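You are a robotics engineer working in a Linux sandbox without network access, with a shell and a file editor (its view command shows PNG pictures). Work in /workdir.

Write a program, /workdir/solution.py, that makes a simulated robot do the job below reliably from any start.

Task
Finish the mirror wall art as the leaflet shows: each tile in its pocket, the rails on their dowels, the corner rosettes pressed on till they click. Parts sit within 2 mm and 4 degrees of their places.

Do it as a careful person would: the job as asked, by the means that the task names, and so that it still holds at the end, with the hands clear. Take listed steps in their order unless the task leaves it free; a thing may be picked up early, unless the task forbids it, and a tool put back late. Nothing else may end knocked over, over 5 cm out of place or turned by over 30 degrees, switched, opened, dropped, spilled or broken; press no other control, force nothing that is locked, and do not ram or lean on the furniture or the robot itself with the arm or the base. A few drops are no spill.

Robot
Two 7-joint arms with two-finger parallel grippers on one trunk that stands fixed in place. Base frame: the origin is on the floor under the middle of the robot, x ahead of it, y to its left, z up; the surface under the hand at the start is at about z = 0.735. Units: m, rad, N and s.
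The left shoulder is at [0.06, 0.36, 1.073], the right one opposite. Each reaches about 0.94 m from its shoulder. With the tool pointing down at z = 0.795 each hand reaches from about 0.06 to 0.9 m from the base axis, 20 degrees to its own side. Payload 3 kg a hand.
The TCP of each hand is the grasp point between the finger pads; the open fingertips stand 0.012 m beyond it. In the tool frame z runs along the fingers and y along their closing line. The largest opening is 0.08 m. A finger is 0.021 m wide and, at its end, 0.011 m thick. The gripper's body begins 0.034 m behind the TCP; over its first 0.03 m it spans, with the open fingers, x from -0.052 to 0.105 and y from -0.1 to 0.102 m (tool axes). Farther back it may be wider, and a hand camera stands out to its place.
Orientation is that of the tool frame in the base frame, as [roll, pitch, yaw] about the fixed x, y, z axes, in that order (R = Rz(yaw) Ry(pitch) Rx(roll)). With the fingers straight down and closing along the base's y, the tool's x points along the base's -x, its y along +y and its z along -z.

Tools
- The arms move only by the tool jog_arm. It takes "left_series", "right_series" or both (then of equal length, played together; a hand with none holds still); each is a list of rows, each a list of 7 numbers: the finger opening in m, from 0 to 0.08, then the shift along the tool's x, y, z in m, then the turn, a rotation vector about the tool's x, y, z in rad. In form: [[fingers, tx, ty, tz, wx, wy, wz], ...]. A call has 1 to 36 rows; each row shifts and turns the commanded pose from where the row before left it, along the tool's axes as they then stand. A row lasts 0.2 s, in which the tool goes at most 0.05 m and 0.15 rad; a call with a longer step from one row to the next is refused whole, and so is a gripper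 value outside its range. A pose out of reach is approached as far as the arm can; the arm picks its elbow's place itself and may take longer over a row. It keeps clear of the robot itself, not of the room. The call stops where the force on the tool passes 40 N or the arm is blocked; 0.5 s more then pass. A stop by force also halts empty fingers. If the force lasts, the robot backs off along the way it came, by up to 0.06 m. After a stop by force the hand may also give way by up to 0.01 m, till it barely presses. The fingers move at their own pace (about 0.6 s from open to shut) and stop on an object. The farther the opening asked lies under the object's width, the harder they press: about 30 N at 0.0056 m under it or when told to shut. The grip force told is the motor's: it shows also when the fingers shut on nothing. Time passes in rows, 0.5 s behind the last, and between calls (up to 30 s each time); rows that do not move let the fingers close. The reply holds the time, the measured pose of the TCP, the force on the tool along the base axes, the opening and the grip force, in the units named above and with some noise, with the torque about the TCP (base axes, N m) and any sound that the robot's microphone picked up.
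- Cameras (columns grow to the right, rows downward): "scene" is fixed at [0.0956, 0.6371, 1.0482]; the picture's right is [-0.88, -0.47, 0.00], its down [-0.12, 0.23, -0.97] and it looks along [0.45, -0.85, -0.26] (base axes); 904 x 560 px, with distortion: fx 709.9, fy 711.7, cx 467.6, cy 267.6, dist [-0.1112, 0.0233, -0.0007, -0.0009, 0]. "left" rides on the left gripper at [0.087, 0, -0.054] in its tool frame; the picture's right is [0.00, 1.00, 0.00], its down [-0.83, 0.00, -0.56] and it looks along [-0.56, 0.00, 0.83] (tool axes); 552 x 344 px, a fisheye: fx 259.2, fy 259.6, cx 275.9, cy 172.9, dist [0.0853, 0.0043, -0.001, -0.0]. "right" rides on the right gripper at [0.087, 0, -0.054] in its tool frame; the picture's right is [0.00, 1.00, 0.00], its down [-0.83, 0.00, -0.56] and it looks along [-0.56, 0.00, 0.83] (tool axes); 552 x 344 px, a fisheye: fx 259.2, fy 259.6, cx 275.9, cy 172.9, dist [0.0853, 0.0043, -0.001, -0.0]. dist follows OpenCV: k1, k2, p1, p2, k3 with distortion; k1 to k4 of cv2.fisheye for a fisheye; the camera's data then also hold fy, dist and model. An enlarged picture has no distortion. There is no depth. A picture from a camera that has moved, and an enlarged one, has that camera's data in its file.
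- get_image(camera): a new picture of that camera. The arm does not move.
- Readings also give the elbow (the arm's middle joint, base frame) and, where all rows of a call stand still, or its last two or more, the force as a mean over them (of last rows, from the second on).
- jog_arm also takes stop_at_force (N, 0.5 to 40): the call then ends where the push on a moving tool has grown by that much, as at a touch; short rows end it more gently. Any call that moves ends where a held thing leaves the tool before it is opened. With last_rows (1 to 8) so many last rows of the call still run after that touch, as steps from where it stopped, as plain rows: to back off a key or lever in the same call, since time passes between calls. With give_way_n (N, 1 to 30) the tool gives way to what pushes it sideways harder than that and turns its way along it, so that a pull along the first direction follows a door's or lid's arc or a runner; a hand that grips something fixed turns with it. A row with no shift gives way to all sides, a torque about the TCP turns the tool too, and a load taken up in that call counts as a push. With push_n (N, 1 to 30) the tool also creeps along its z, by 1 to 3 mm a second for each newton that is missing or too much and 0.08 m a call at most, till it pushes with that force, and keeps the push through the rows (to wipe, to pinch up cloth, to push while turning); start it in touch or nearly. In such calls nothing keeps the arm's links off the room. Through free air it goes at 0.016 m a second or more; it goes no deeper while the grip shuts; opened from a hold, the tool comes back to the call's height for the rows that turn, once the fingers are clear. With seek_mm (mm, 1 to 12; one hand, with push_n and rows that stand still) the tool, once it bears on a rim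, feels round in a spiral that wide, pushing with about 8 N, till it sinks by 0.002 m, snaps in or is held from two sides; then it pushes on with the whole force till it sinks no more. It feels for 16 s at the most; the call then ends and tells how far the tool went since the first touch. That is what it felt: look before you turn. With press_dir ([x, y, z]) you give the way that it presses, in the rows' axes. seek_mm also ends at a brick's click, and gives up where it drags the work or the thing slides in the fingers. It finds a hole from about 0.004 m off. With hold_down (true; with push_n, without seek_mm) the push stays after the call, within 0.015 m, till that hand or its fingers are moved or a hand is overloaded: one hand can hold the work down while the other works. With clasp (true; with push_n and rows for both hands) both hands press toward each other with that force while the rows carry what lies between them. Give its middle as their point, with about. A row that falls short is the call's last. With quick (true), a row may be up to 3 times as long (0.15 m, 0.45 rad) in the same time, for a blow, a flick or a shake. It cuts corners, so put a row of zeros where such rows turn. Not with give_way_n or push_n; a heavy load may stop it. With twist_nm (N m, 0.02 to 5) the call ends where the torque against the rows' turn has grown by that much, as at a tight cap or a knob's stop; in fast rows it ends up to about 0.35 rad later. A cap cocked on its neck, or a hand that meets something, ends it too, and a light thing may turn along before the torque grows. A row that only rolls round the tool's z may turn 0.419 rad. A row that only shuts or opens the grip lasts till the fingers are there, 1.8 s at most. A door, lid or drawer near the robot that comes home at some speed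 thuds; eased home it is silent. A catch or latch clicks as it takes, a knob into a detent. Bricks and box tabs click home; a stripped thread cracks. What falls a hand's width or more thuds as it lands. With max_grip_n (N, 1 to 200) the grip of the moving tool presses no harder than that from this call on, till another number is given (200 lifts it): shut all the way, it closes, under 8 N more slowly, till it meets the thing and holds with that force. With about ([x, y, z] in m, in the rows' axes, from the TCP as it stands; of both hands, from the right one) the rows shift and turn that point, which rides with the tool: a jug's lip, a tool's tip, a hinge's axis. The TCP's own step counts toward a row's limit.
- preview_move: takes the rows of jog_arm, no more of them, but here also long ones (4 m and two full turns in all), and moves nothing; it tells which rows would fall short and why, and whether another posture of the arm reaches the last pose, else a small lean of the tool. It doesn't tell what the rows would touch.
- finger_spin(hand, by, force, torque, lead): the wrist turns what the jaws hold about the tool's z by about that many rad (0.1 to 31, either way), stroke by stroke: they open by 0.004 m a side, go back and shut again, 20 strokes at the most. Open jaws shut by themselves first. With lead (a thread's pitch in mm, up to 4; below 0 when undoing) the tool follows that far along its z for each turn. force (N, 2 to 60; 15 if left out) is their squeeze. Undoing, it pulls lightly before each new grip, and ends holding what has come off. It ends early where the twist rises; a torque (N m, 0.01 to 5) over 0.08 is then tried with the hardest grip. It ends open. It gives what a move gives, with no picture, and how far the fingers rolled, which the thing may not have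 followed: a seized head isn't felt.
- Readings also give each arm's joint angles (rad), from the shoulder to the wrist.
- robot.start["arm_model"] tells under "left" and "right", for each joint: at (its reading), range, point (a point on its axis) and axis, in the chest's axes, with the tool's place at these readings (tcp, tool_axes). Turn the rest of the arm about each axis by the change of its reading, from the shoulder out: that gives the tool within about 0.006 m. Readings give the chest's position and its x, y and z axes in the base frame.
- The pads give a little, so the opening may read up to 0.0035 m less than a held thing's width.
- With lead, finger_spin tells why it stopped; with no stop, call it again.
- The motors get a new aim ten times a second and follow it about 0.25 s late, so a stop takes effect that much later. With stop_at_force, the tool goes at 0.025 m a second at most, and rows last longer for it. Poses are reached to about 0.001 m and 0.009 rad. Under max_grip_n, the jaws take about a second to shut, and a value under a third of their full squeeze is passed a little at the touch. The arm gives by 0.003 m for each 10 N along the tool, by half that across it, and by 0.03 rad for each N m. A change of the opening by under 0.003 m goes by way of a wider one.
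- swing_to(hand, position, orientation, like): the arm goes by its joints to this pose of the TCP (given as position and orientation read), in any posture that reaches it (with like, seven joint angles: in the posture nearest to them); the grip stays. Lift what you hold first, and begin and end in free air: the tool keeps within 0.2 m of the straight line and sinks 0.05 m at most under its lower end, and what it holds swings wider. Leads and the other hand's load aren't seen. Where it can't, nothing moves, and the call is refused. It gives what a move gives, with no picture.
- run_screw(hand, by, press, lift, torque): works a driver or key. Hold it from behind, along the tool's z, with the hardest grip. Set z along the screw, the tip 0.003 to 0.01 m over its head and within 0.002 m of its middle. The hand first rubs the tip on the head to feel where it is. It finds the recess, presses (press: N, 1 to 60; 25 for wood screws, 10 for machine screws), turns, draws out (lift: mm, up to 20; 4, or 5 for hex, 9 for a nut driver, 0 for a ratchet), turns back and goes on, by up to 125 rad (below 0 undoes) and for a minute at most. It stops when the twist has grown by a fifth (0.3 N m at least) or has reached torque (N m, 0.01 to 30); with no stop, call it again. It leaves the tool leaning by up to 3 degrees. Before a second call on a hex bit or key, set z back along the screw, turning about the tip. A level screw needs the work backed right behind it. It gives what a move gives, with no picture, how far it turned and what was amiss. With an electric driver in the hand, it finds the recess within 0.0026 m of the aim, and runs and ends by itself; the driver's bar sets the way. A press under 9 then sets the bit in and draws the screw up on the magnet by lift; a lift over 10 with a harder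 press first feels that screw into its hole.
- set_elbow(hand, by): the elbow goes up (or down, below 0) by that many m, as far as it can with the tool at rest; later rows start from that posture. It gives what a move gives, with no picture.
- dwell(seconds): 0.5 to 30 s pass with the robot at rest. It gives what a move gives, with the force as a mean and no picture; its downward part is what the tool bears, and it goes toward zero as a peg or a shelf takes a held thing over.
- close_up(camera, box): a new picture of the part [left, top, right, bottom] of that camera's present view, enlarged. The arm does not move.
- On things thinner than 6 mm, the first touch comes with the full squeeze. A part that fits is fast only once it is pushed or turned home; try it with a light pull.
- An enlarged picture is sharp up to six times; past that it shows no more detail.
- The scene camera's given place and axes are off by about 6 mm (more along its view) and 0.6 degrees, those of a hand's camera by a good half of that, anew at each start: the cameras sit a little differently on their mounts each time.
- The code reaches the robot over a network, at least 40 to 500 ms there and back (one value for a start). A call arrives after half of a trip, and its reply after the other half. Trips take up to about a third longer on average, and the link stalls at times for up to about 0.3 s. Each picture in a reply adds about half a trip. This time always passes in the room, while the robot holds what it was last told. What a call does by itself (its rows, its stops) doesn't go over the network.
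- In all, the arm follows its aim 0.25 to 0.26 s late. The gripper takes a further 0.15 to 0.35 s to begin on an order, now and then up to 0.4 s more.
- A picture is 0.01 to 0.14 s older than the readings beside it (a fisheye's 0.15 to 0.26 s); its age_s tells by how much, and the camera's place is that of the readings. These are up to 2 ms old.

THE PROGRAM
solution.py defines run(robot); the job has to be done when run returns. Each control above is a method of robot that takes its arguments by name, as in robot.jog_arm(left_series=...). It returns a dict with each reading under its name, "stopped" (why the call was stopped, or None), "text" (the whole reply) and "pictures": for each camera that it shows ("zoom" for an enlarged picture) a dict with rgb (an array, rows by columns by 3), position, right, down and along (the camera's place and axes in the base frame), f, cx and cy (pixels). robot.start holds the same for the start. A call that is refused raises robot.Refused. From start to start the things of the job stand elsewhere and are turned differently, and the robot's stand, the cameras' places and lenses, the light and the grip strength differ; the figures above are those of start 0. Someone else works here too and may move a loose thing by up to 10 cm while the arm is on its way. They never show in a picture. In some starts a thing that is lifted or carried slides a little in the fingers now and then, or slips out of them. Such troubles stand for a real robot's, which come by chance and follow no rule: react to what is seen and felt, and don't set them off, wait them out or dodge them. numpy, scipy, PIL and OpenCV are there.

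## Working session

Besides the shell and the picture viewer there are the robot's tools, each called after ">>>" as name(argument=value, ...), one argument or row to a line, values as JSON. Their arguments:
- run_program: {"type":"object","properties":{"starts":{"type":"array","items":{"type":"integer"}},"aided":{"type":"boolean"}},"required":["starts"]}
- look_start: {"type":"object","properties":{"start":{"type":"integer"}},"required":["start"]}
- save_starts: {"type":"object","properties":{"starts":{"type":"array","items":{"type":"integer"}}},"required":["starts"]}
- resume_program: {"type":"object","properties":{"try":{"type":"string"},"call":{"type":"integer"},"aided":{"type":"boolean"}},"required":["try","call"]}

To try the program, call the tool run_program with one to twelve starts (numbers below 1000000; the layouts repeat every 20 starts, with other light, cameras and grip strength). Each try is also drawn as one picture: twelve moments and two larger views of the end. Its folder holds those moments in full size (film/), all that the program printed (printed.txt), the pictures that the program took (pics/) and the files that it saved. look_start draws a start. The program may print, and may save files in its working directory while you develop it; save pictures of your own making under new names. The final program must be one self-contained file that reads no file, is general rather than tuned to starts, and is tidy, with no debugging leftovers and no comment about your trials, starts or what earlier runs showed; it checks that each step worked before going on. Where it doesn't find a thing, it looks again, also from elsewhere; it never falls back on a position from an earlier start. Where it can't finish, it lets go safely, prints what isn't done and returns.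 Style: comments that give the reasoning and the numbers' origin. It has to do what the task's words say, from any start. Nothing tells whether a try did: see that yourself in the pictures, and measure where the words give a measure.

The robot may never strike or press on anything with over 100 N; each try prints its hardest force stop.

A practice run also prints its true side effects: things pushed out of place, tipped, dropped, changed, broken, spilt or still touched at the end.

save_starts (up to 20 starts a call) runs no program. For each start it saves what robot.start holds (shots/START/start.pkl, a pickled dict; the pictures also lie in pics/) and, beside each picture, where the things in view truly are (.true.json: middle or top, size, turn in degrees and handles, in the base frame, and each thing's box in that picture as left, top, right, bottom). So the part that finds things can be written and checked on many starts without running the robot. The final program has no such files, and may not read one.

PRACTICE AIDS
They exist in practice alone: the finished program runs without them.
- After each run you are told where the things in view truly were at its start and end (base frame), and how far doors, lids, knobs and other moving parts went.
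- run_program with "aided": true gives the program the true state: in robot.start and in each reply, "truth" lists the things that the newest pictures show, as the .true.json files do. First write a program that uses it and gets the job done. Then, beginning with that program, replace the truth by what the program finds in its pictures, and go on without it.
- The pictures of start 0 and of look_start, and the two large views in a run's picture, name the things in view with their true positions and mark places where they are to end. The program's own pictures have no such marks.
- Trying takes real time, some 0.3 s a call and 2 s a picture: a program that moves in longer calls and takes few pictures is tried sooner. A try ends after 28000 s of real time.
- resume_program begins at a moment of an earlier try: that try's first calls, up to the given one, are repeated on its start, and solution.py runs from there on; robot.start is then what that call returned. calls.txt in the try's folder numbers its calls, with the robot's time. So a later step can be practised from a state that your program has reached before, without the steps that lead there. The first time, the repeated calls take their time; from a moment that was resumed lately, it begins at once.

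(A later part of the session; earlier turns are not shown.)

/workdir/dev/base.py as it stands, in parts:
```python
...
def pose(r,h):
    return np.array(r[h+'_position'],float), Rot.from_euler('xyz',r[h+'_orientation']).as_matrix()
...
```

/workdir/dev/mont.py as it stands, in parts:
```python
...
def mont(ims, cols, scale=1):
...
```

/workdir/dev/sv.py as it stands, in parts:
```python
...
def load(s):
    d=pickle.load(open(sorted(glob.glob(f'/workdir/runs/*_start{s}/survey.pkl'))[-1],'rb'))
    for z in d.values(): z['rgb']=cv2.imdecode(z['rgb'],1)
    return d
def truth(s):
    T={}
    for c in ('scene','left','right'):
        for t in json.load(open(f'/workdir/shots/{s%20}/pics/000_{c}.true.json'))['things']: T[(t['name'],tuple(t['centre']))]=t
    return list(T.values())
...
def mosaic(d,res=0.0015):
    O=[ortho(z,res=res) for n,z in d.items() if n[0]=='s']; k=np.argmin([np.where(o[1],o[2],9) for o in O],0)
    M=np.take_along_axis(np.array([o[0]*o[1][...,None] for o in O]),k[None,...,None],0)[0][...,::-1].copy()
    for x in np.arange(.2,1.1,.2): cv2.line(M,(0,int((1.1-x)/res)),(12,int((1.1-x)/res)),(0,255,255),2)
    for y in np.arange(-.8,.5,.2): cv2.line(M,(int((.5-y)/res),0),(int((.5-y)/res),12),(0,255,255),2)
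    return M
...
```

```bash
cd /workdir && cat solution.py && cat dev/sv.py && cat dev/mont.py
```

```text
import numpy as np, cv2, pickle, time
from scipy.spatial.transform import Rotation as Rot
def pose(r,h):
    return np.array(r[h+'_position'],float), Rot.from_euler('xyz',r[h+'_orientation']).as_matrix()
def down(yaw=0.,pitch=0.):
    return Rot.from_euler('z',yaw).as_matrix()@Rot.from_euler('y',pitch).as_matrix()@np.diag([-1.,1,-1])
def rows_to(p,R,p1,R1,g,step=0.045,turn=0.14):
    w=Rot.from_matrix(R.T@R1).as_rotvec()
    n=int(max(1,np.ceil(np.linalg.norm(p1-p)/step),np.ceil(np.linalg.norm(w)/turn)))
    rows=[]; Rc=R.copy()
    for i in range(n):
        rows.append([g,*(Rc.T@((p1-p)/n)),*(w/n)]); Rc=Rc@Rot.from_rotvec(w/n).as_matrix()
    return [[float(v) for v in r] for r in rows]
class X:
    def __init__(s,robot): s.r=robot; s.last=robot.start; s.log=[]
    def go(s,h,p1,R1,g=0.08,**k):
        p,R=pose(s.last,h)
        rows=rows_to(p,R,np.array(p1,float),R1,g,**{a:k.pop(a) for a in ('step','turn') if a in k})
        for i in range(0,len(rows),36):
            s.last=s.r.jog_arm(**{h+'_series':rows[i:i+36]},**k)
        p,R=pose(s.last,h)
        if 0: print('go',h,np.round(p1,4),'err mm',np.round((p-p1)*1000,1),'rot',np.round(Rot.from_matrix(R@R1.T).as_rotvec(),4),s.last['stopped'],list(s.last.get('pictures',{})),s.last['time'])
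        return s.last
    def save(s,name,r):
        pickle.dump(r,open(name+'.pkl','wb'))
        for c,p in r['pictures'].items(): cv2.imwrite(f'{name}_{c}.png',p['rgb'][:,:,::-1])
def fish(p,P):
    d=np.array(P,float)-p['position']; x,y,z=d@p['right'],d@p['down'],d@p['along']
    r=np.hypot(x,y); th=np.arctan2(r,z); k=p['dist']
    td=th*(1+k[0]*th**2+k[1]*th**4+k[2]*th**6+k[3]*th**8)
    return p['cx']+p['f']*td*x/max(r,1e-9), p['cy']+p['fy']*td*y/max(r,1e-9)
def zoom_at(x,h,P,half,name,pic):
    u,v=fish(pic,P)
    r=x.r.close_up(camera=h,box=[int(u-half),int(v-half),int(u+half),int(v+half)]); x.save(name,r)
    print(name,round(u),round(v),{k:(v if k!='rgb' else v.shape) for k,v in r['pictures']['zoom'].items() if k in('f','cx','cy')},r['text'])
CAM=np.array([0.087,0,-0.054]); 
CAMR=np.array([[0,1,0],[-0.827,0,-0.5623],[-0.5623,0,0.827]]).T
def look_pose(P,dist,yaw,pitch):
    R=down(yaw,pitch); al=R@CAMR[:,2]
    return np.array(P)-al*dist-R@CAM,R
def box_for(f,cx=275.9,cy=172.9):
    th=np.arctan(276/f); k=[0.0853,0.0043,-0.001]
    h=259.2*th*(1+k[0]*th**2)*0.88
    return [int(cx-h),int(max(0,cy-h)),int(cx+h),int(min(343,cy+h))]
def cam_pose(C,yaw,pitch):
    R=down(yaw,pitch); return np.array(C)-R@CAM,R
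def run(robot):
    x=X(robot); out={}
    def shot(n,h,box):
        r0=x.last=robot.dwell(seconds=0.5)
        r=robot.close_up(camera=h,box=box); z=r['pictures']['zoom']; z['read']={k:v for k,v in r0.items() if k not in('text','truth')}; z['hand']=h
        z['rgb']=cv2.imencode('.png',z['rgb'])[1]; out[n]=z
    T=robot.start['truth']; T=T if isinstance(T,list) else T['things']
    P=np.array([t for t in T if 'panel' in t['name']][0]['centre'])+[0,0,0.01]
    for h in ('left','right'):
        p,R=pose(x.last,h); x.go(h,[p[0],p[1],1.08],R)
    B=[126,0,426,290]
    x.go('left',*cam_pose([0.52,0.14,1.16],0,0.1)); shot('s0','left',B)
    x.go('left',*cam_pose([0.38,0.16,1.17],0,0.38)); shot('s1','left',B)
    x.go('left',[0.30,0.45,1.08],down())
    x.go('right',*cam_pose([0.38,-0.46,1.17],0,0.38)); shot('s2','right',B)
    x.go('right',*cam_pose([0.52,-0.44,1.16],0,0.1)); shot('s3','right',B)
    x.go('right',*cam_pose([0.52,-0.16,1.16],0,0.1)); shot('s4','right',B)
    x.go('right',*cam_pose([0.38,-0.16,1.17],0,0.38)); shot('s5','right',B)
    for k,(yaw,pitch,d) in enumerate([(0,0.55,0.3),(1.57,0.1,0.26),(0,0.1,0.22),(-1.57,0.45,0.26)]):
        x.go('right',*look_pose(P,d,yaw,pitch)); shot(f'c{k}','right',box_for(276/(0.16/d)))
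    x.go('right',[P[0],P[1],0.88],down())
    for i,t in enumerate(T):
        c=np.array(t['centre'])
        if ('tile' in t['name'] or 'rosette' in t['name']) and np.hypot(c[0]-0.06,c[1]+0.36)<0.77 and c[0]<P[0]+0.16:
            yaw=np.radians((t['yaw']+90)%180-90) if c[0]<P[0]+0.05 and 'tile' in t['name'] else 0
            x.go('right',[c[0],c[1],0.825],down(yaw)); shot(f't{i}','right',[191,88,361,258]); out[f't{i}']['thing']=t
    p,R=pose(x.last,'right'); x.go('right',[P[0],P[1],0.9],down())
    pickle.dump(out,open('survey.pkl','wb'))
import pickle,numpy as np,cv2,glob,sys,json
from mont import mont
def load(s):
    d=pickle.load(open(sorted(glob.glob(f'/workdir/runs/*_start{s}/survey.pkl'))[-1],'rb'))
    for z in d.values(): z['rgb']=cv2.imdecode(z['rgb'],1)
    return d
def truth(s):
    T={}
    for c in ('scene','left','right'):
        for t in json.load(open(f'/workdir/shots/{s%20}/pics/000_{c}.true.json'))['things']: T[(t['name'],tuple(t['centre']))]=t
    return list(T.values())
def ortho(z,Z=0.735,res=0.0015):
    X,Y=np.meshgrid(np.arange(1.1,0.1,-res),np.arange(0.5,-0.85,-res),indexing='ij')
    q=(np.stack([X,Y,np.full_like(X,Z)],-1)-z['position'])@np.c_[z['right'],z['down'],z['along']]
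    u=(z['cx']-.5+z['f']*q[...,0]/q[...,2]).astype(np.float32); v=(z['cy']-.5+z['f']*q[...,1]/q[...,2]).astype(np.float32)
    ok=(u>0)&(u<551)&(v>0)&(v<z['cy']+0.26*z['f'])&(q[...,2]>0)
    return cv2.remap(z['rgb'],u,v,cv2.INTER_LINEAR),ok,np.hypot(X-z['position'][0],Y-z['position'][1])
def mosaic(d,res=0.0015):
    O=[ortho(z,res=res) for n,z in d.items() if n[0]=='s']; k=np.argmin([np.where(o[1],o[2],9) for o in O],0)
    M=np.take_along_axis(np.array([o[0]*o[1][...,None] for o in O]),k[None,...,None],0)[0][...,::-1].copy()
    for x in np.arange(.2,1.1,.2): cv2.line(M,(0,int((1.1-x)/res)),(12,int((1.1-x)/res)),(0,255,255),2)
    for y in np.arange(-.8,.5,.2): cv2.line(M,(int((.5-y)/res),0),(int((.5-y)/res),12),(0,255,255),2)
    return M
if __name__=='__main__':
    cv2.imwrite('/workdir/dev/t.png',mont([mosaic(load(int(s))) for s in sys.argv[1:]],2))
    d=load(int(sys.argv[-1])); cv2.imwrite('/workdir/dev/t2.png',mont([z['rgb'][::-1,::-1,::-1] for z in d.values()],5,0.7))
import cv2, numpy as np, sys
def mont(ims, cols, scale=1):
    h=max(i.shape[0] for i in ims); w=max(i.shape[1] for i in ims)
    rows=(len(ims)+cols-1)//cols
    M=np.zeros((rows*h,cols*w,3),np.uint8)
    for k,i in enumerate(ims):
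        if i.ndim==2: i=cv2.cvtColor(i,cv2.COLOR_GRAY2BGR)
        M[(k//cols)*h:(k//cols)*h+i.shape[0],(k%cols)*w:(k%cols)*w+i.shape[1]]=i
    if scale!=1: M=cv2.resize(M,None,fx=scale,fy=scale,interpolation=cv2.INTER_AREA if scale<1 else cv2.INTER_CUBIC)
    return M
```

```bash
cd /workdir/dev && python3 sv.py 22 24 25 26
```

```text
(no output)
```

View /workdir/dev/t.png

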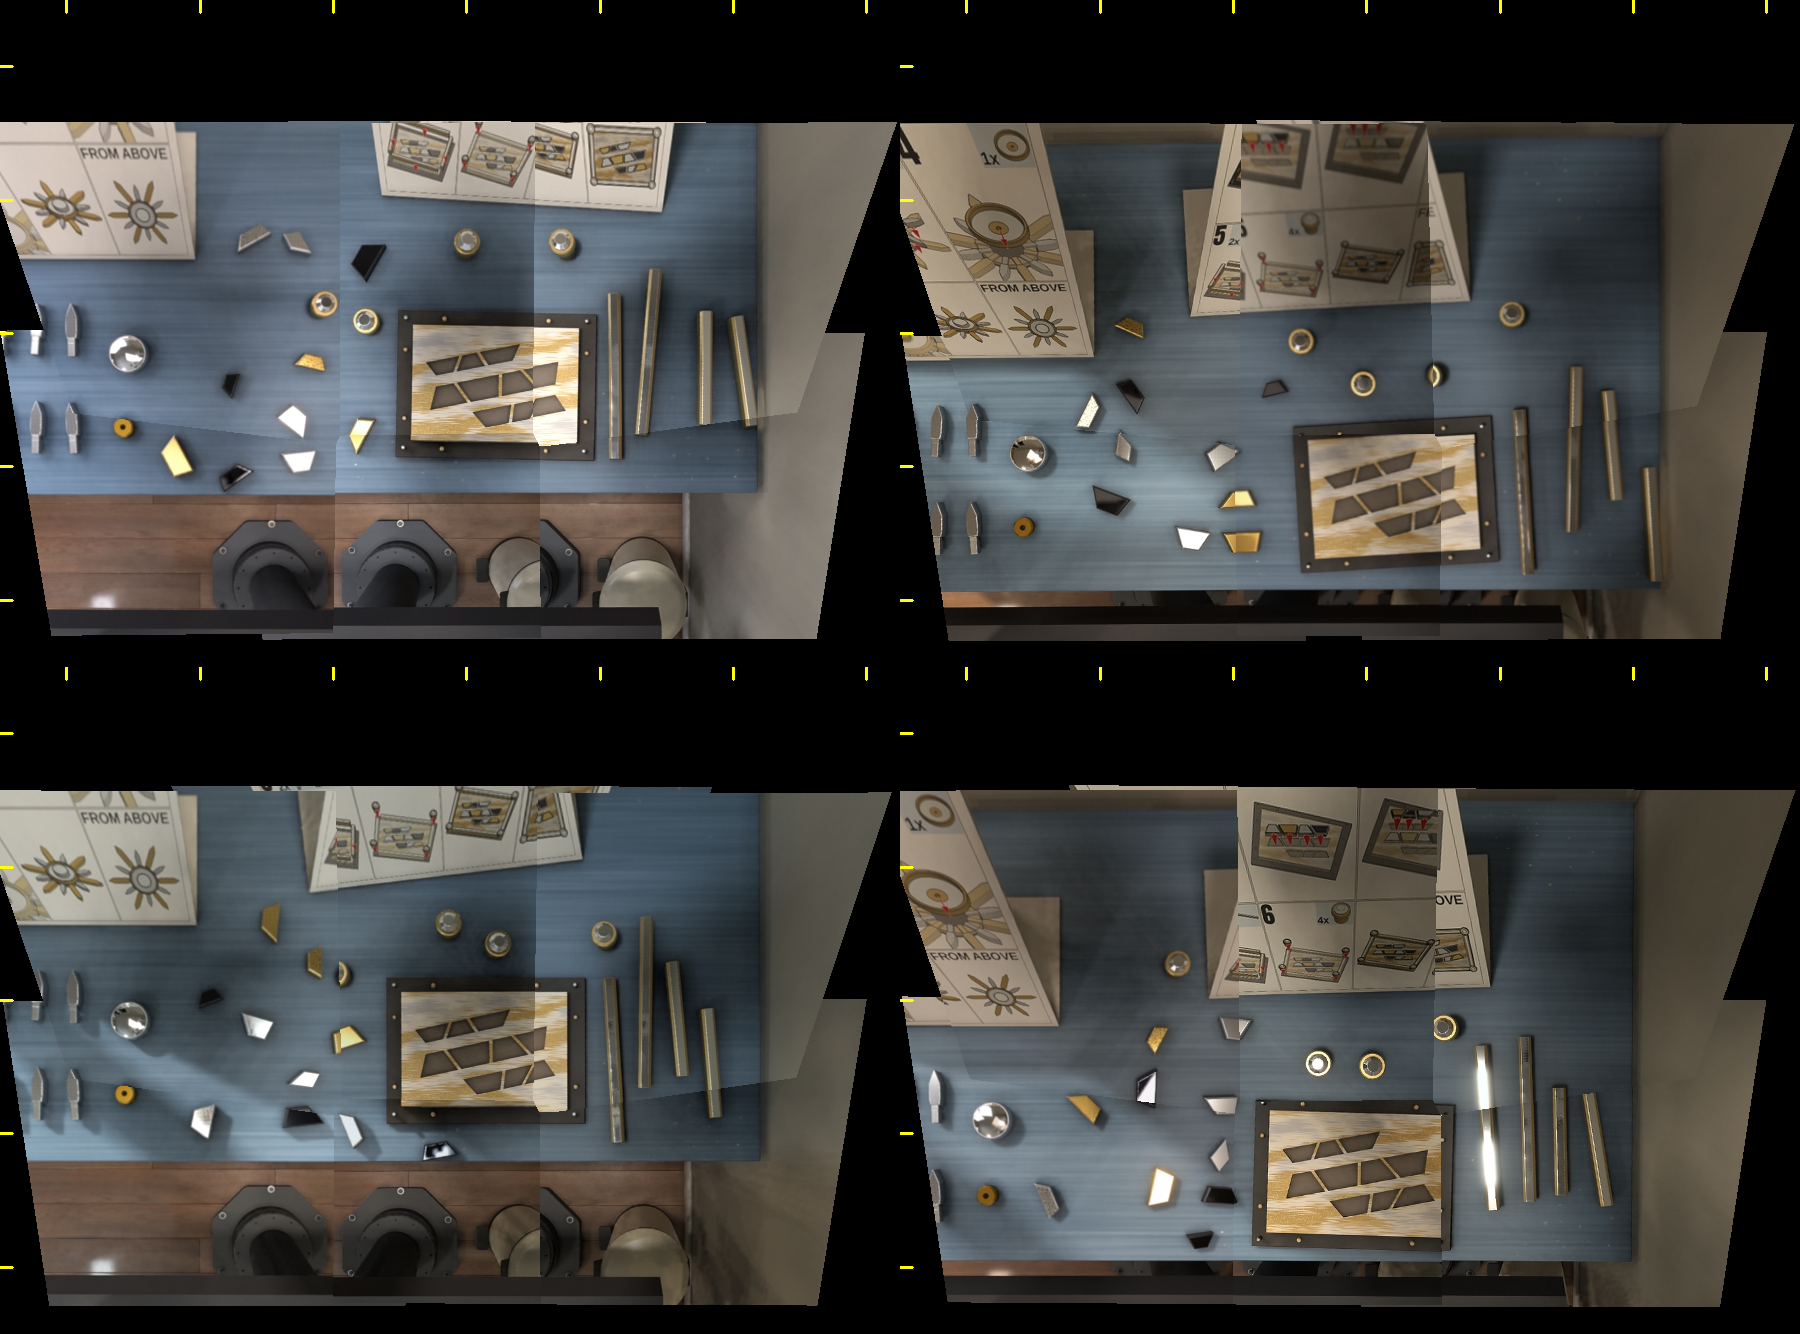

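View /workdir/dev/t2.png

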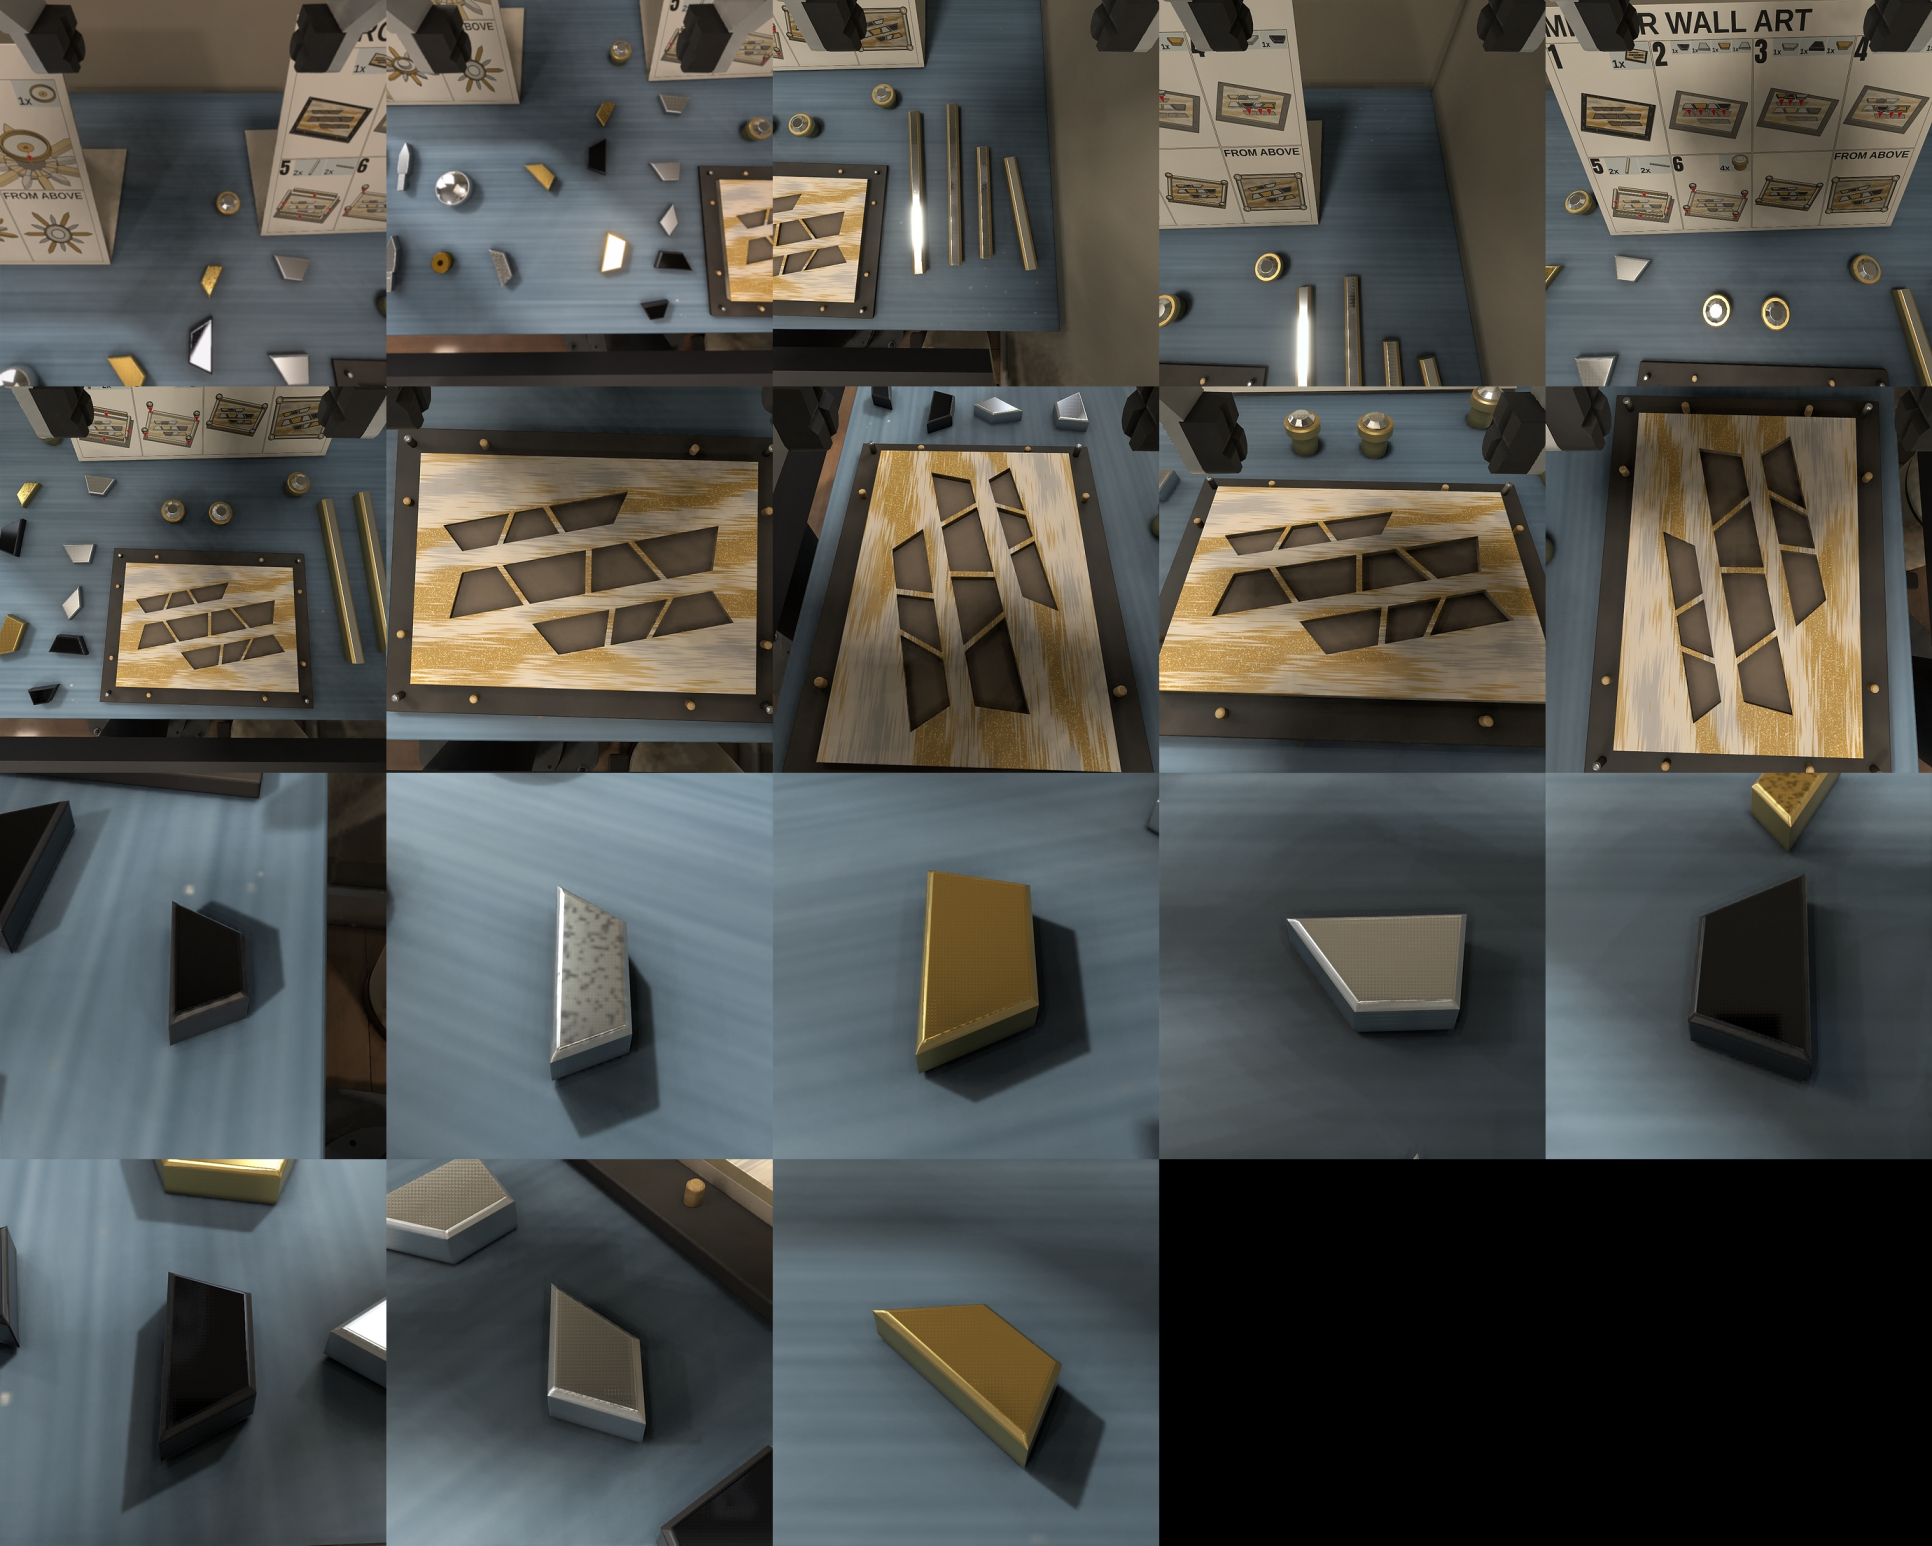

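```bash
cd /workdir/dev && python3 - <<'E'
from sv import *
cv2.imwrite('t.png',mont([mosaic(load(s),0.002)[80:470] for s in (27,29,31,32,33,34,35,36,0,1,3,8)],3))
for s in range(20):
    T=truth(s)
    print(s,[(t['name'][:22],np.round(t['centre'][:2],3).tolist(),t['yaw']) for t in T if 'rail' in t['name'] and t['centre'][1]<-0.53])
E
```

```text
0 [('short frame rail', [0.444, -0.598], -163.0)]
1 [('short frame rail', [0.388, -0.579], 8.0), ('short frame rail', [0.466, -0.654], -161.0)]
2 [('short frame rail', [0.546, -0.556], 0.0), ('short frame rail', [0.539, -0.612], 8.0)]
3 [('short frame rail', [0.474, -0.538], -2.0), ('short frame rail', [0.486, -0.597], -7.0)]
4 [('short frame rail', [0.311, -0.623], 3.0), ('short frame rail', [0.428, -0.563], 5.0)]
5 [('short frame rail', [0.505, -0.562], 5.0)]
6 [('short frame rail', [0.377, -0.535], 9.0)]
7 [('short frame rail', [0.441, -0.584], 5.0)]
8 [('short frame rail', [0.635, -0.58], 6.0), ('short frame rail', [0.605, -0.63], 2.0)]
9 [('short frame rail', [0.431, -0.612], 177.0), ('short frame rail', [0.444, -0.549], 10.0)]
10 [('short frame rail', [0.593, -0.58], 10.0), ('short frame rail', [0.517, -0.633], 178.0)]
11 [('short frame rail', [0.314, -0.56], -3.0)]
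12 []
13 [('short frame rail', [0.381, -0.554], 18.0)]
14 []
15 [('short frame rail', [0.41, -0.589], 0.0)]
16 [('short frame rail', [0.429, -0.601], 149.0)]
17 [('short frame rail', [0.361, -0.578], -14.0)]
18 [('short frame rail', [0.376, -0.622], -3.0), ('short frame rail', [0.323, -0.54], -15.0)]
19 [('short frame rail', [0.53, -0.531], -3.0), ('short frame rail', [0.521, -0.591], -13.0)]
```

View /workdir/dev/t.png

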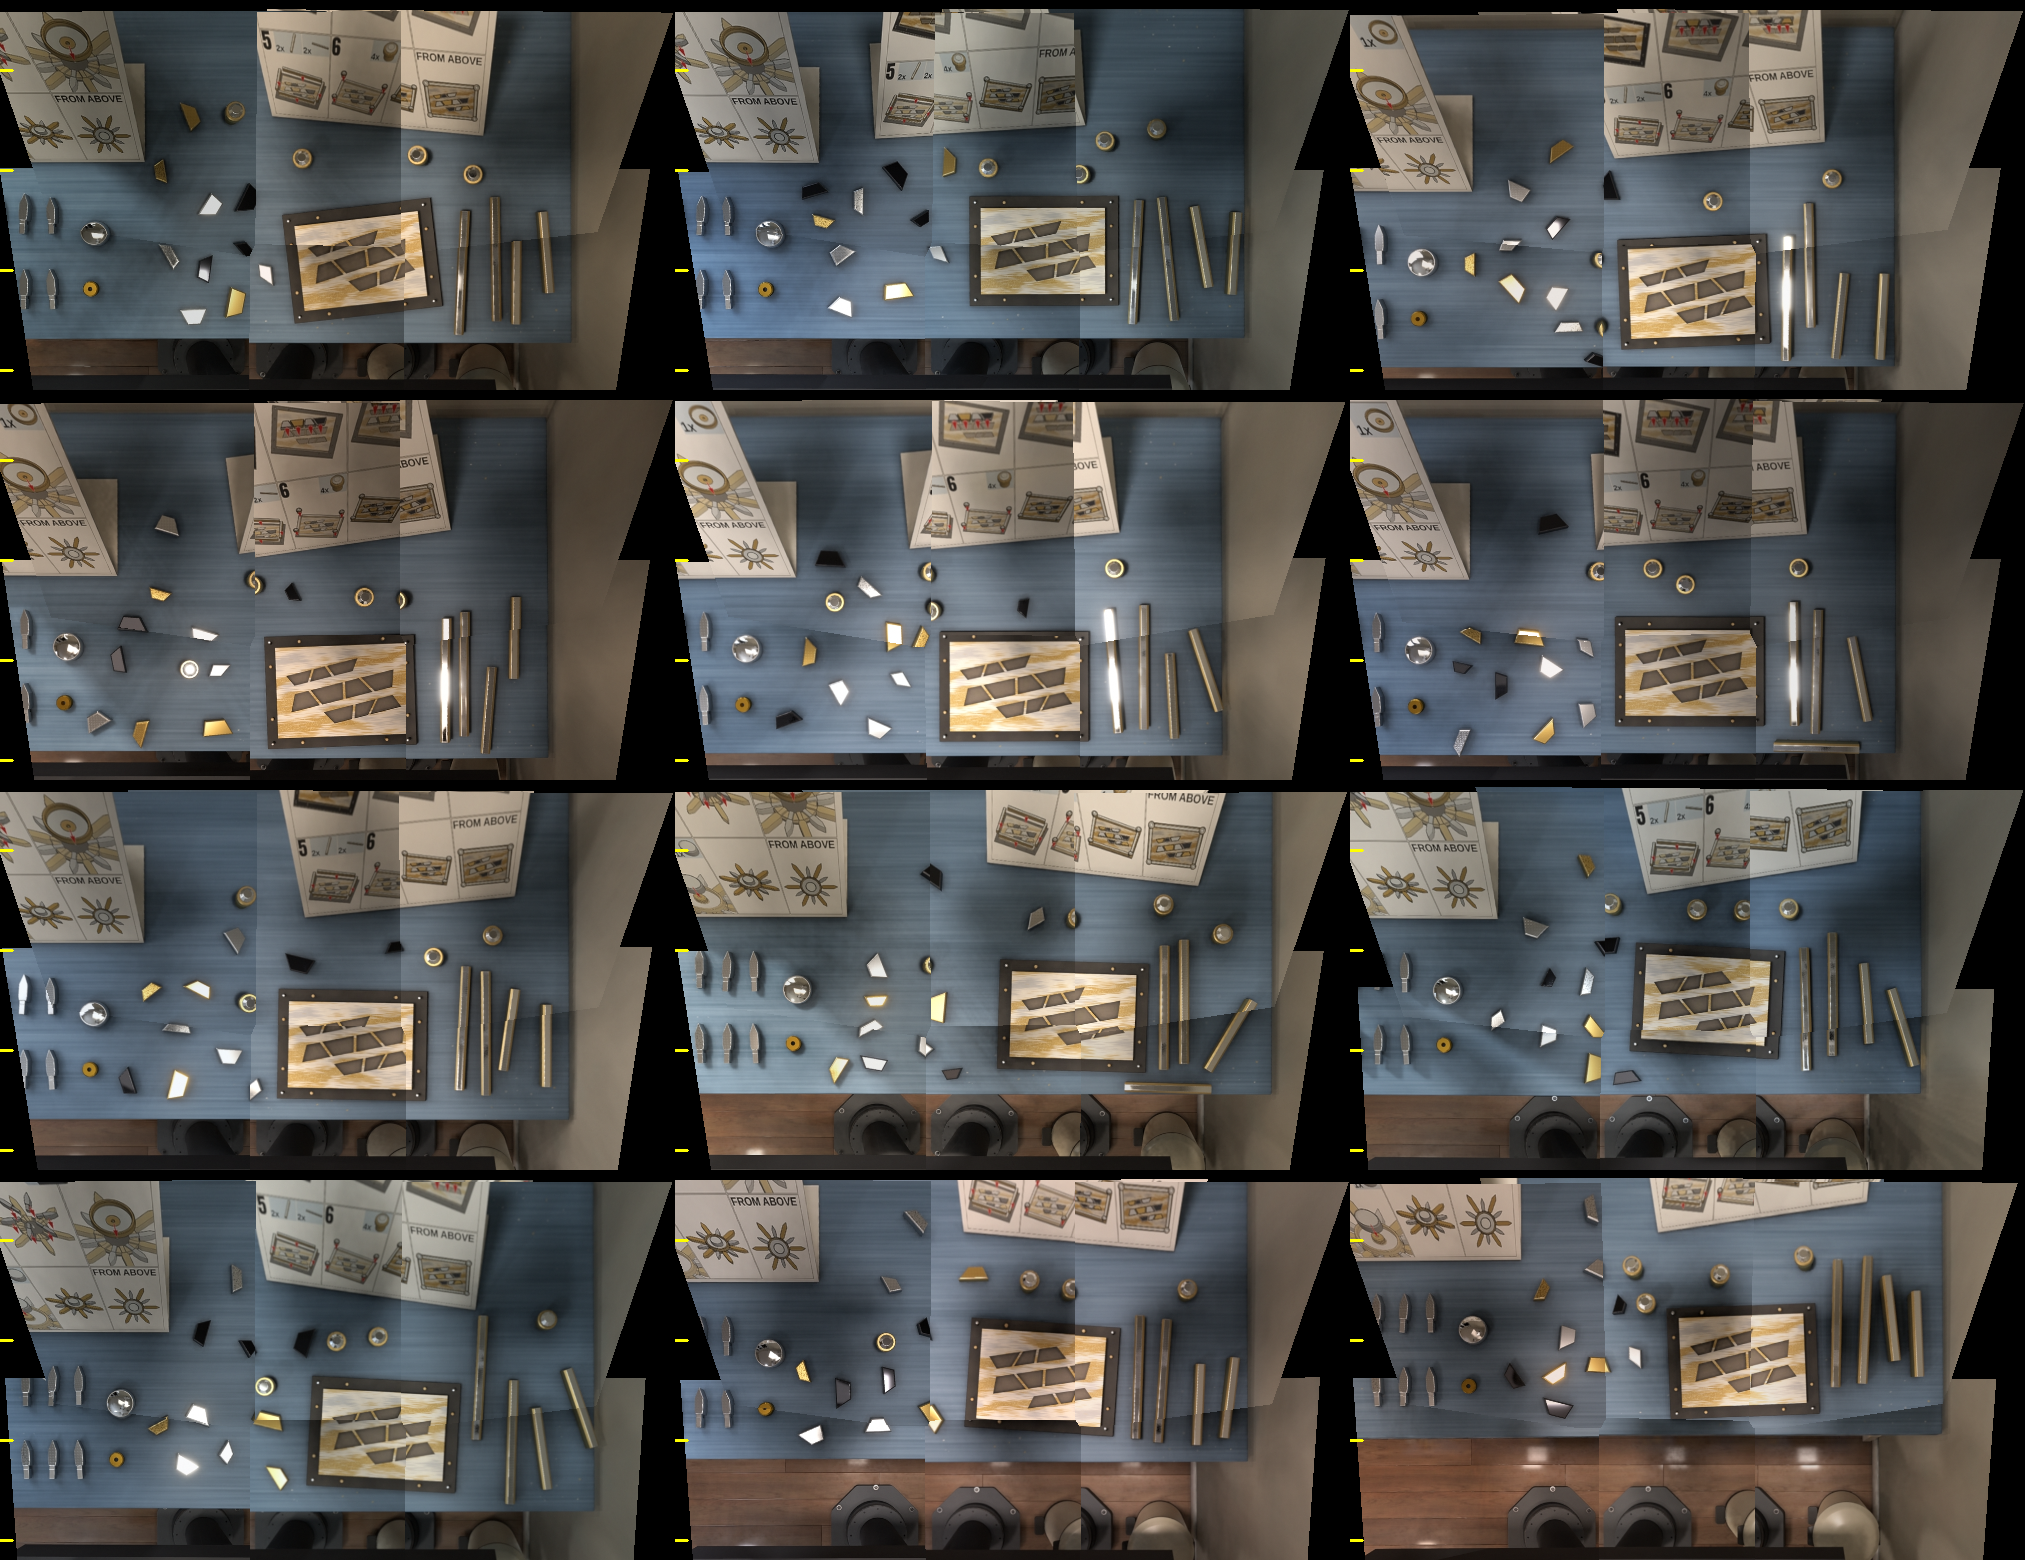

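```bash
cd /workdir/dev
python3 - <<'E'
from sv import *
from base import pose
CAM=np.array([0.0868,0,-0.054]); CR=np.array([[0,1,0],[-0.8269,0,-0.5624],[-0.5624,0,0.8269]]).T
from scipy.spatial.transform import Rotation as Rot
for s in (22,26,31):
    d=load(s)
    for n,z in list(d.items())[:12]:
        p,R=pose(z['read'],z['hand']); Rc=np.c_[z['right'],z['down'],z['along']]
        e=z['position']-p-R@CAM
        print(s,n,z['hand'],np.round(e*1e3,1),np.round(R.T@e*1e3,1),np.round(Rot.from_matrix((R@CR).T@Rc).as_rotvec()*1e3,1))
print({k:v for k,v in z.items() if k!='rgb'})
print(sorted({t['centre'][2] for s in range(20) for t in truth(s) if 'tile' in t['name']}))
E
ls ../runs/004_start0 | head -50
```

```text
22 s0 left [ 1.5 -0.6 -2.1] [-1.7 -0.6  1.9] [-0.6  0.7  0. ]
22 s1 left [ 1.3 -0.5 -2.4] [-2.1 -0.5  1.8] [-1.3  0.9 -2.2]
22 s2 right [-0.3  0.2  0.3] [ 0.3  0.2 -0.2] [-0.8  0.9 -0.2]
22 s3 right [-0.1  0.3  0.2] [ 0.1  0.3 -0.2] [-0.   0.7 -0.5]
22 s4 right [-0.2  0.   0.3] [ 0.2  0.  -0.2] [-2.2  1.2  0.5]
22 s5 right [-0.2 -0.  -0.1] [ 0.1 -0.   0.1] [-1.7  1.2 -1.1]
22 c0 right [-0.4  0.1 -0. ] [0.3 0.1 0.2] [-1.9  1.1 -2. ]
22 c1 right [-0.6  0.2  0.3] [-0.2  0.6 -0.3] [-0.1 -0.6 -0.9]
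22 c2 right [ 0.1 -0.1 -0. ] [-0.1 -0.1  0. ] [-1.5  1.3 -0.5]
22 c3 right [0.  0.2 0.3] [ 0.3  0.  -0.2] [ 0.7  1.  -1.4]
22 t1 right [-0.2  0.4  0.3] [-0.3  0.3 -0.3] [-0.7  0.5 -0.8]
22 t2 right [-0.1 -0.2  0.1] [ 0.1 -0.2 -0.1] [-1.6  2.  -0.9]
26 s0 left [ 0.9 -0.7 -1.8] [-1.1 -0.7  1.7] [-0.4 -1.2  0.6]
26 s1 left [ 0.9 -0.7 -1.8] [-1.5 -0.7  1.3] [-0.4  0.8  2. ]
26 s2 right [-0.3  0.1  0. ] [0.3 0.1 0.1] [ 0.7 -0.   2.2]
26 s3 right [-0.2 -0.3  0. ] [ 0.2 -0.3 -0. ] [-0.6  0.7  1.9]
26 s4 right [-0.1  0.3  0.3] [ 0.1  0.3 -0.2] [ 0.3 -0.7  1. ]
26 s5 right [-0.1 -0.3 -0.1] [ 0.1 -0.3  0.2] [ 0.2 -0.1  0.7]
26 c0 right [-0.2 -0.  -0.2] [ 0.1 -0.   0.2] [-0.1 -0.3  1.6]
26 c1 right [ 0.  -0.1 -0.1] [ 0.1 -0.   0.1] [-1.3 -1.  -0.5]
26 c2 right [-0.2  0.1  0.1] [ 0.2  0.1 -0.1] [-0.  -0.1  1.7]
26 c3 right [-0.3 -0.2  0. ] [-0.1 -0.3 -0.1] [1.2 0.7 0.3]
26 t2 right [-0.2 -0.3  0.2] [-0.3 -0.2 -0.2] [ 1.3 -0.2  0.5]
26 t3 right [0.  0.1 0. ] [-0.1  0.  -0. ] [-0.8  0.4  1.9]
31 s0 left [-1.2  0.  -1.9] [1. 0. 2.] [ 0.4 -0.8  0. ]
31 s1 left [-1.3  0.  -1.6] [0.6 0.  1.9] [ 0.4  0.4 -0. ]
31 s2 right [-0.  -0.  -0.2] [-0.  -0.   0.2] [-0.9 -1.1 -0.4]
31 s3 right [0.2 0.2 0.2] [-0.2  0.2 -0.2] [-1.1 -1.3 -0.7]
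31 s4 right [ 0.1 -0.  -0.2] [-0.1 -0.   0.2] [-1.1 -1.1 -1.8]
31 s5 right [ 0.2  0.2 -0.2] [-0.2  0.2  0.1] [-0.9 -0.6  0.2]
31 c0 right [ 0.1 -0.1 -0.2] [-0.2 -0.1  0.2] [ 0.2 -1.   0.7]
31 c1 right [-0.2  0.1  0.3] [-0.1  0.2 -0.3] [ 1.2 -0.4 -0.4]
31 c2 right [ 0.4  0.2 -0.2] [-0.4  0.2  0.2] [ 0.4 -0.7 -0.6]
31 c3 right [0.4 0.1 0.3] [ 0.3  0.4 -0.2] [-1.   0.4  0.9]
31 t1 right [ 0.7 -0.1  0.1] [-0.7 -0.1 -0.1] [ 0.2 -0.6  0.1]
31 t2 right [0.2 0.2 0.1] [-0.2 -0.2 -0.1] [ 1.3 -0.6  0.8]
{'position': array([ 0.2034, -0.067 ,  0.8813]), 'right': array([-0.9508,  0.31  , -0.0016]), 'down': array([0.2565, 0.7898, 0.5572]), 'along': array([ 0.174 ,  0.5293, -0.8304]), 'f': 796.2, 'cx': 275.4, 'cy': 275.4, 'age_s': 0.165, 'read': {'stopped': None, 'time': 55.9, 'left_position': [0.3018, 0.4516, 1.0791], 'left_orientation': [3.14, -0.005, 3.136], 'left_ft_force': [-0.5, 0.6, 0.0], 'left_mean force': [-0.07, -0.06, 0.06], 'left_wrist_torque': [-0.01, -0.04, -0.01], 'left_grip_width': 0.0798, 'left_grip_force': 0.0, 'left_joint angles': [-0.447, -0.998, 0.077, 2.848, 0.063, 1.297, -0.428], 'left_elbow': [-0.1368, 0.2586, 1.3123], 'right_position': [0.23, 0.0151, 0.8268], 'right_orientation': [-3.14, -0.005, -1.885], 'right_ft_force': [0.7, 1.3, -0.4], 'right_mean force': [-0.32, 0.2, -0.12], 'right_wrist_torque': [-0.01, 0.02, 0.0], 'right_grip_width': 0.0798, 'right_grip_force': 0.1, 'right_joint angles': [0.248, 0.227, 0.803, 2.66, -0.478, 0.365, 0.232], 'right_elbow': [0.1681, -0.2701, 1.3667], 'chest position': [0.0001, 0.0001, 1.073], 'chest axes': [[1.0, 0.0, 0.0], [0.0, 1.0, 0.0], [0.0, 0.0, 1.0]], 'pictures': {}}, 'hand': 'right', 'thing': {'name': 'black mirror tile', 'centre': [0.23, 0.017, 0.742], 'size': [0.04, 0.02, 0.014], 'yaw': -108.0, 'tilt': 0, 'foot_top_z':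 [0.735, 0.749]}}
[0.742]
a.pkl
a_right.png
b.pkl
b_right.png
c.pkl
c_right.png
calls.txt
d.pkl
d_left.png
film
film.png
l0.pkl
l0_zoom.png
l1.pkl
l1_zoom.png
l2.pkl
l2_zoom.png
l3.pkl
l3_zoom.png
l4.pkl
l4_zoom.png
l5.pkl
l5_zoom.png
l6.pkl
l6_zoom.png
l7.pkl
l7_zoom.png
p0.pkl
p0_zoom.png
p1.pkl
p1_zoom.png
p2.pkl
p2_zoom.png
p3.pkl
p3_zoom.png
p4.pkl
p4_zoom.png
pics
printed.txt
q0.pkl
q0_zoom.png
q1.pkl
q1_zoom.png
q2.pkl
q2_zoom.png
r0.pkl
r0_zoom.png
r1.pkl
r1_zoom.png
r2.pkl
```

```bash
cd /workdir/dev && cat geo4.py | head -30; python3 - <<'E'
from mont import *
cv2.imwrite('t.png',mont([cv2.imread(f'../runs/004_start0/{n}_zoom.png')[::-1,::-1] for n in ('q0','q1','q2','r0','r1','r2','r3')],4,0.9))
E
```

```text
from geo2 import *
import sys; sys.path.insert(0,'dev')
from mont import mont
out,ra,C,A=pickle.load(open('dev/pockets.pkl','rb'))
def orth(R):
    u,_,v=np.linalg.svd(R); return u@v
def load(n,h='right'):
    z=pickle.load(open(f'runs/004_start0/{n}.pkl','rb'))['pictures']['zoom']; R=orth(np.c_[z['right'],z['down'],z['along']]); k=0 if h=='right' else 1; e=x[1+6*k:7+6*k]
    return dict(z=z,pt=z['position']+R@e[:3]+(x[14:17] if k else 0),Rt=R@Rot.from_rotvec(e[3:]).as_matrix())
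def ray(v,u,w):
    z=v['z']; return v['Rt']@[(u+.5-z['cx'])/z['f'],(w+.5-z['cy'])/z['f'],1]
def onz(v,u,w,Z):
    d=ray(v,u,w); return v['pt']+d*(Z-v['pt'][2])/d[2]
def topanel(P):
    U=np.array([np.sin(A),-np.cos(A)]); Vv=np.array([np.cos(A),np.sin(A)]); return np.array([(P[:2]-C)@U,(P[:2]-C)@Vv,P[2]-0.735])*1000
def height(v,u,w,xy):
    d=ray(v,u,w); t=((xy[:2]-v['pt'][:2])@d[:2])/(d[:2]@d[:2]); return (v['pt'][2]+t*d[2]-0.735)*1000
F=lambda u,w,k:(551-(u-552*(k%4)),551-(w-552*(k//4)))
if __name__=='__main__':
    v=load('p0'); c=onz(v,*F(158,111,0),0.7563); print('face corner',topanel(c),'mid',height(v,*F(148,153,0),c),'foot',height(v,*F(137,208,0),c))
    b=onz(v,*F(497,546,0),0.7353); print('base corner foot',topanel(b),'top',height(v,*F(512,495,0),b))
    for Z in (0.754,0.755,0.756,0.757,0.758): print('stud top',topanel(onz(v,*F(331,239,0),Z)),'dowel top',topanel(onz(load('p1'),*F(852,191,1),Z-.002)))
    v=load('p2'); c=onz(v,*F(1631,171,2),0.7563); print('pocket floor',height(v,*F(1628,208,2),c))
    # triangulate tops of dowels and studs over the calibration views
    for name,uv in [('stud',(135,-95)),('stud',(-135,95)),('dl',(78,-95)),('dl',(-78,-95)),('dl',(78,95)),('ds',(135,-49)),('ds',(-135,49))]:
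        best=[]
        for Z in np.arange(0.750,0.760,0.0005):
            u,w=np.meshgrid(np.arange(-6,6,.1),np.arange(-6,6,.1)); P=W(np.stack([u+uv[0],w+uv[1]],-1)/1000,Z,C,A); ims=[]
            for v in V:
                q=proj(v,P).astype(np.float32)
```

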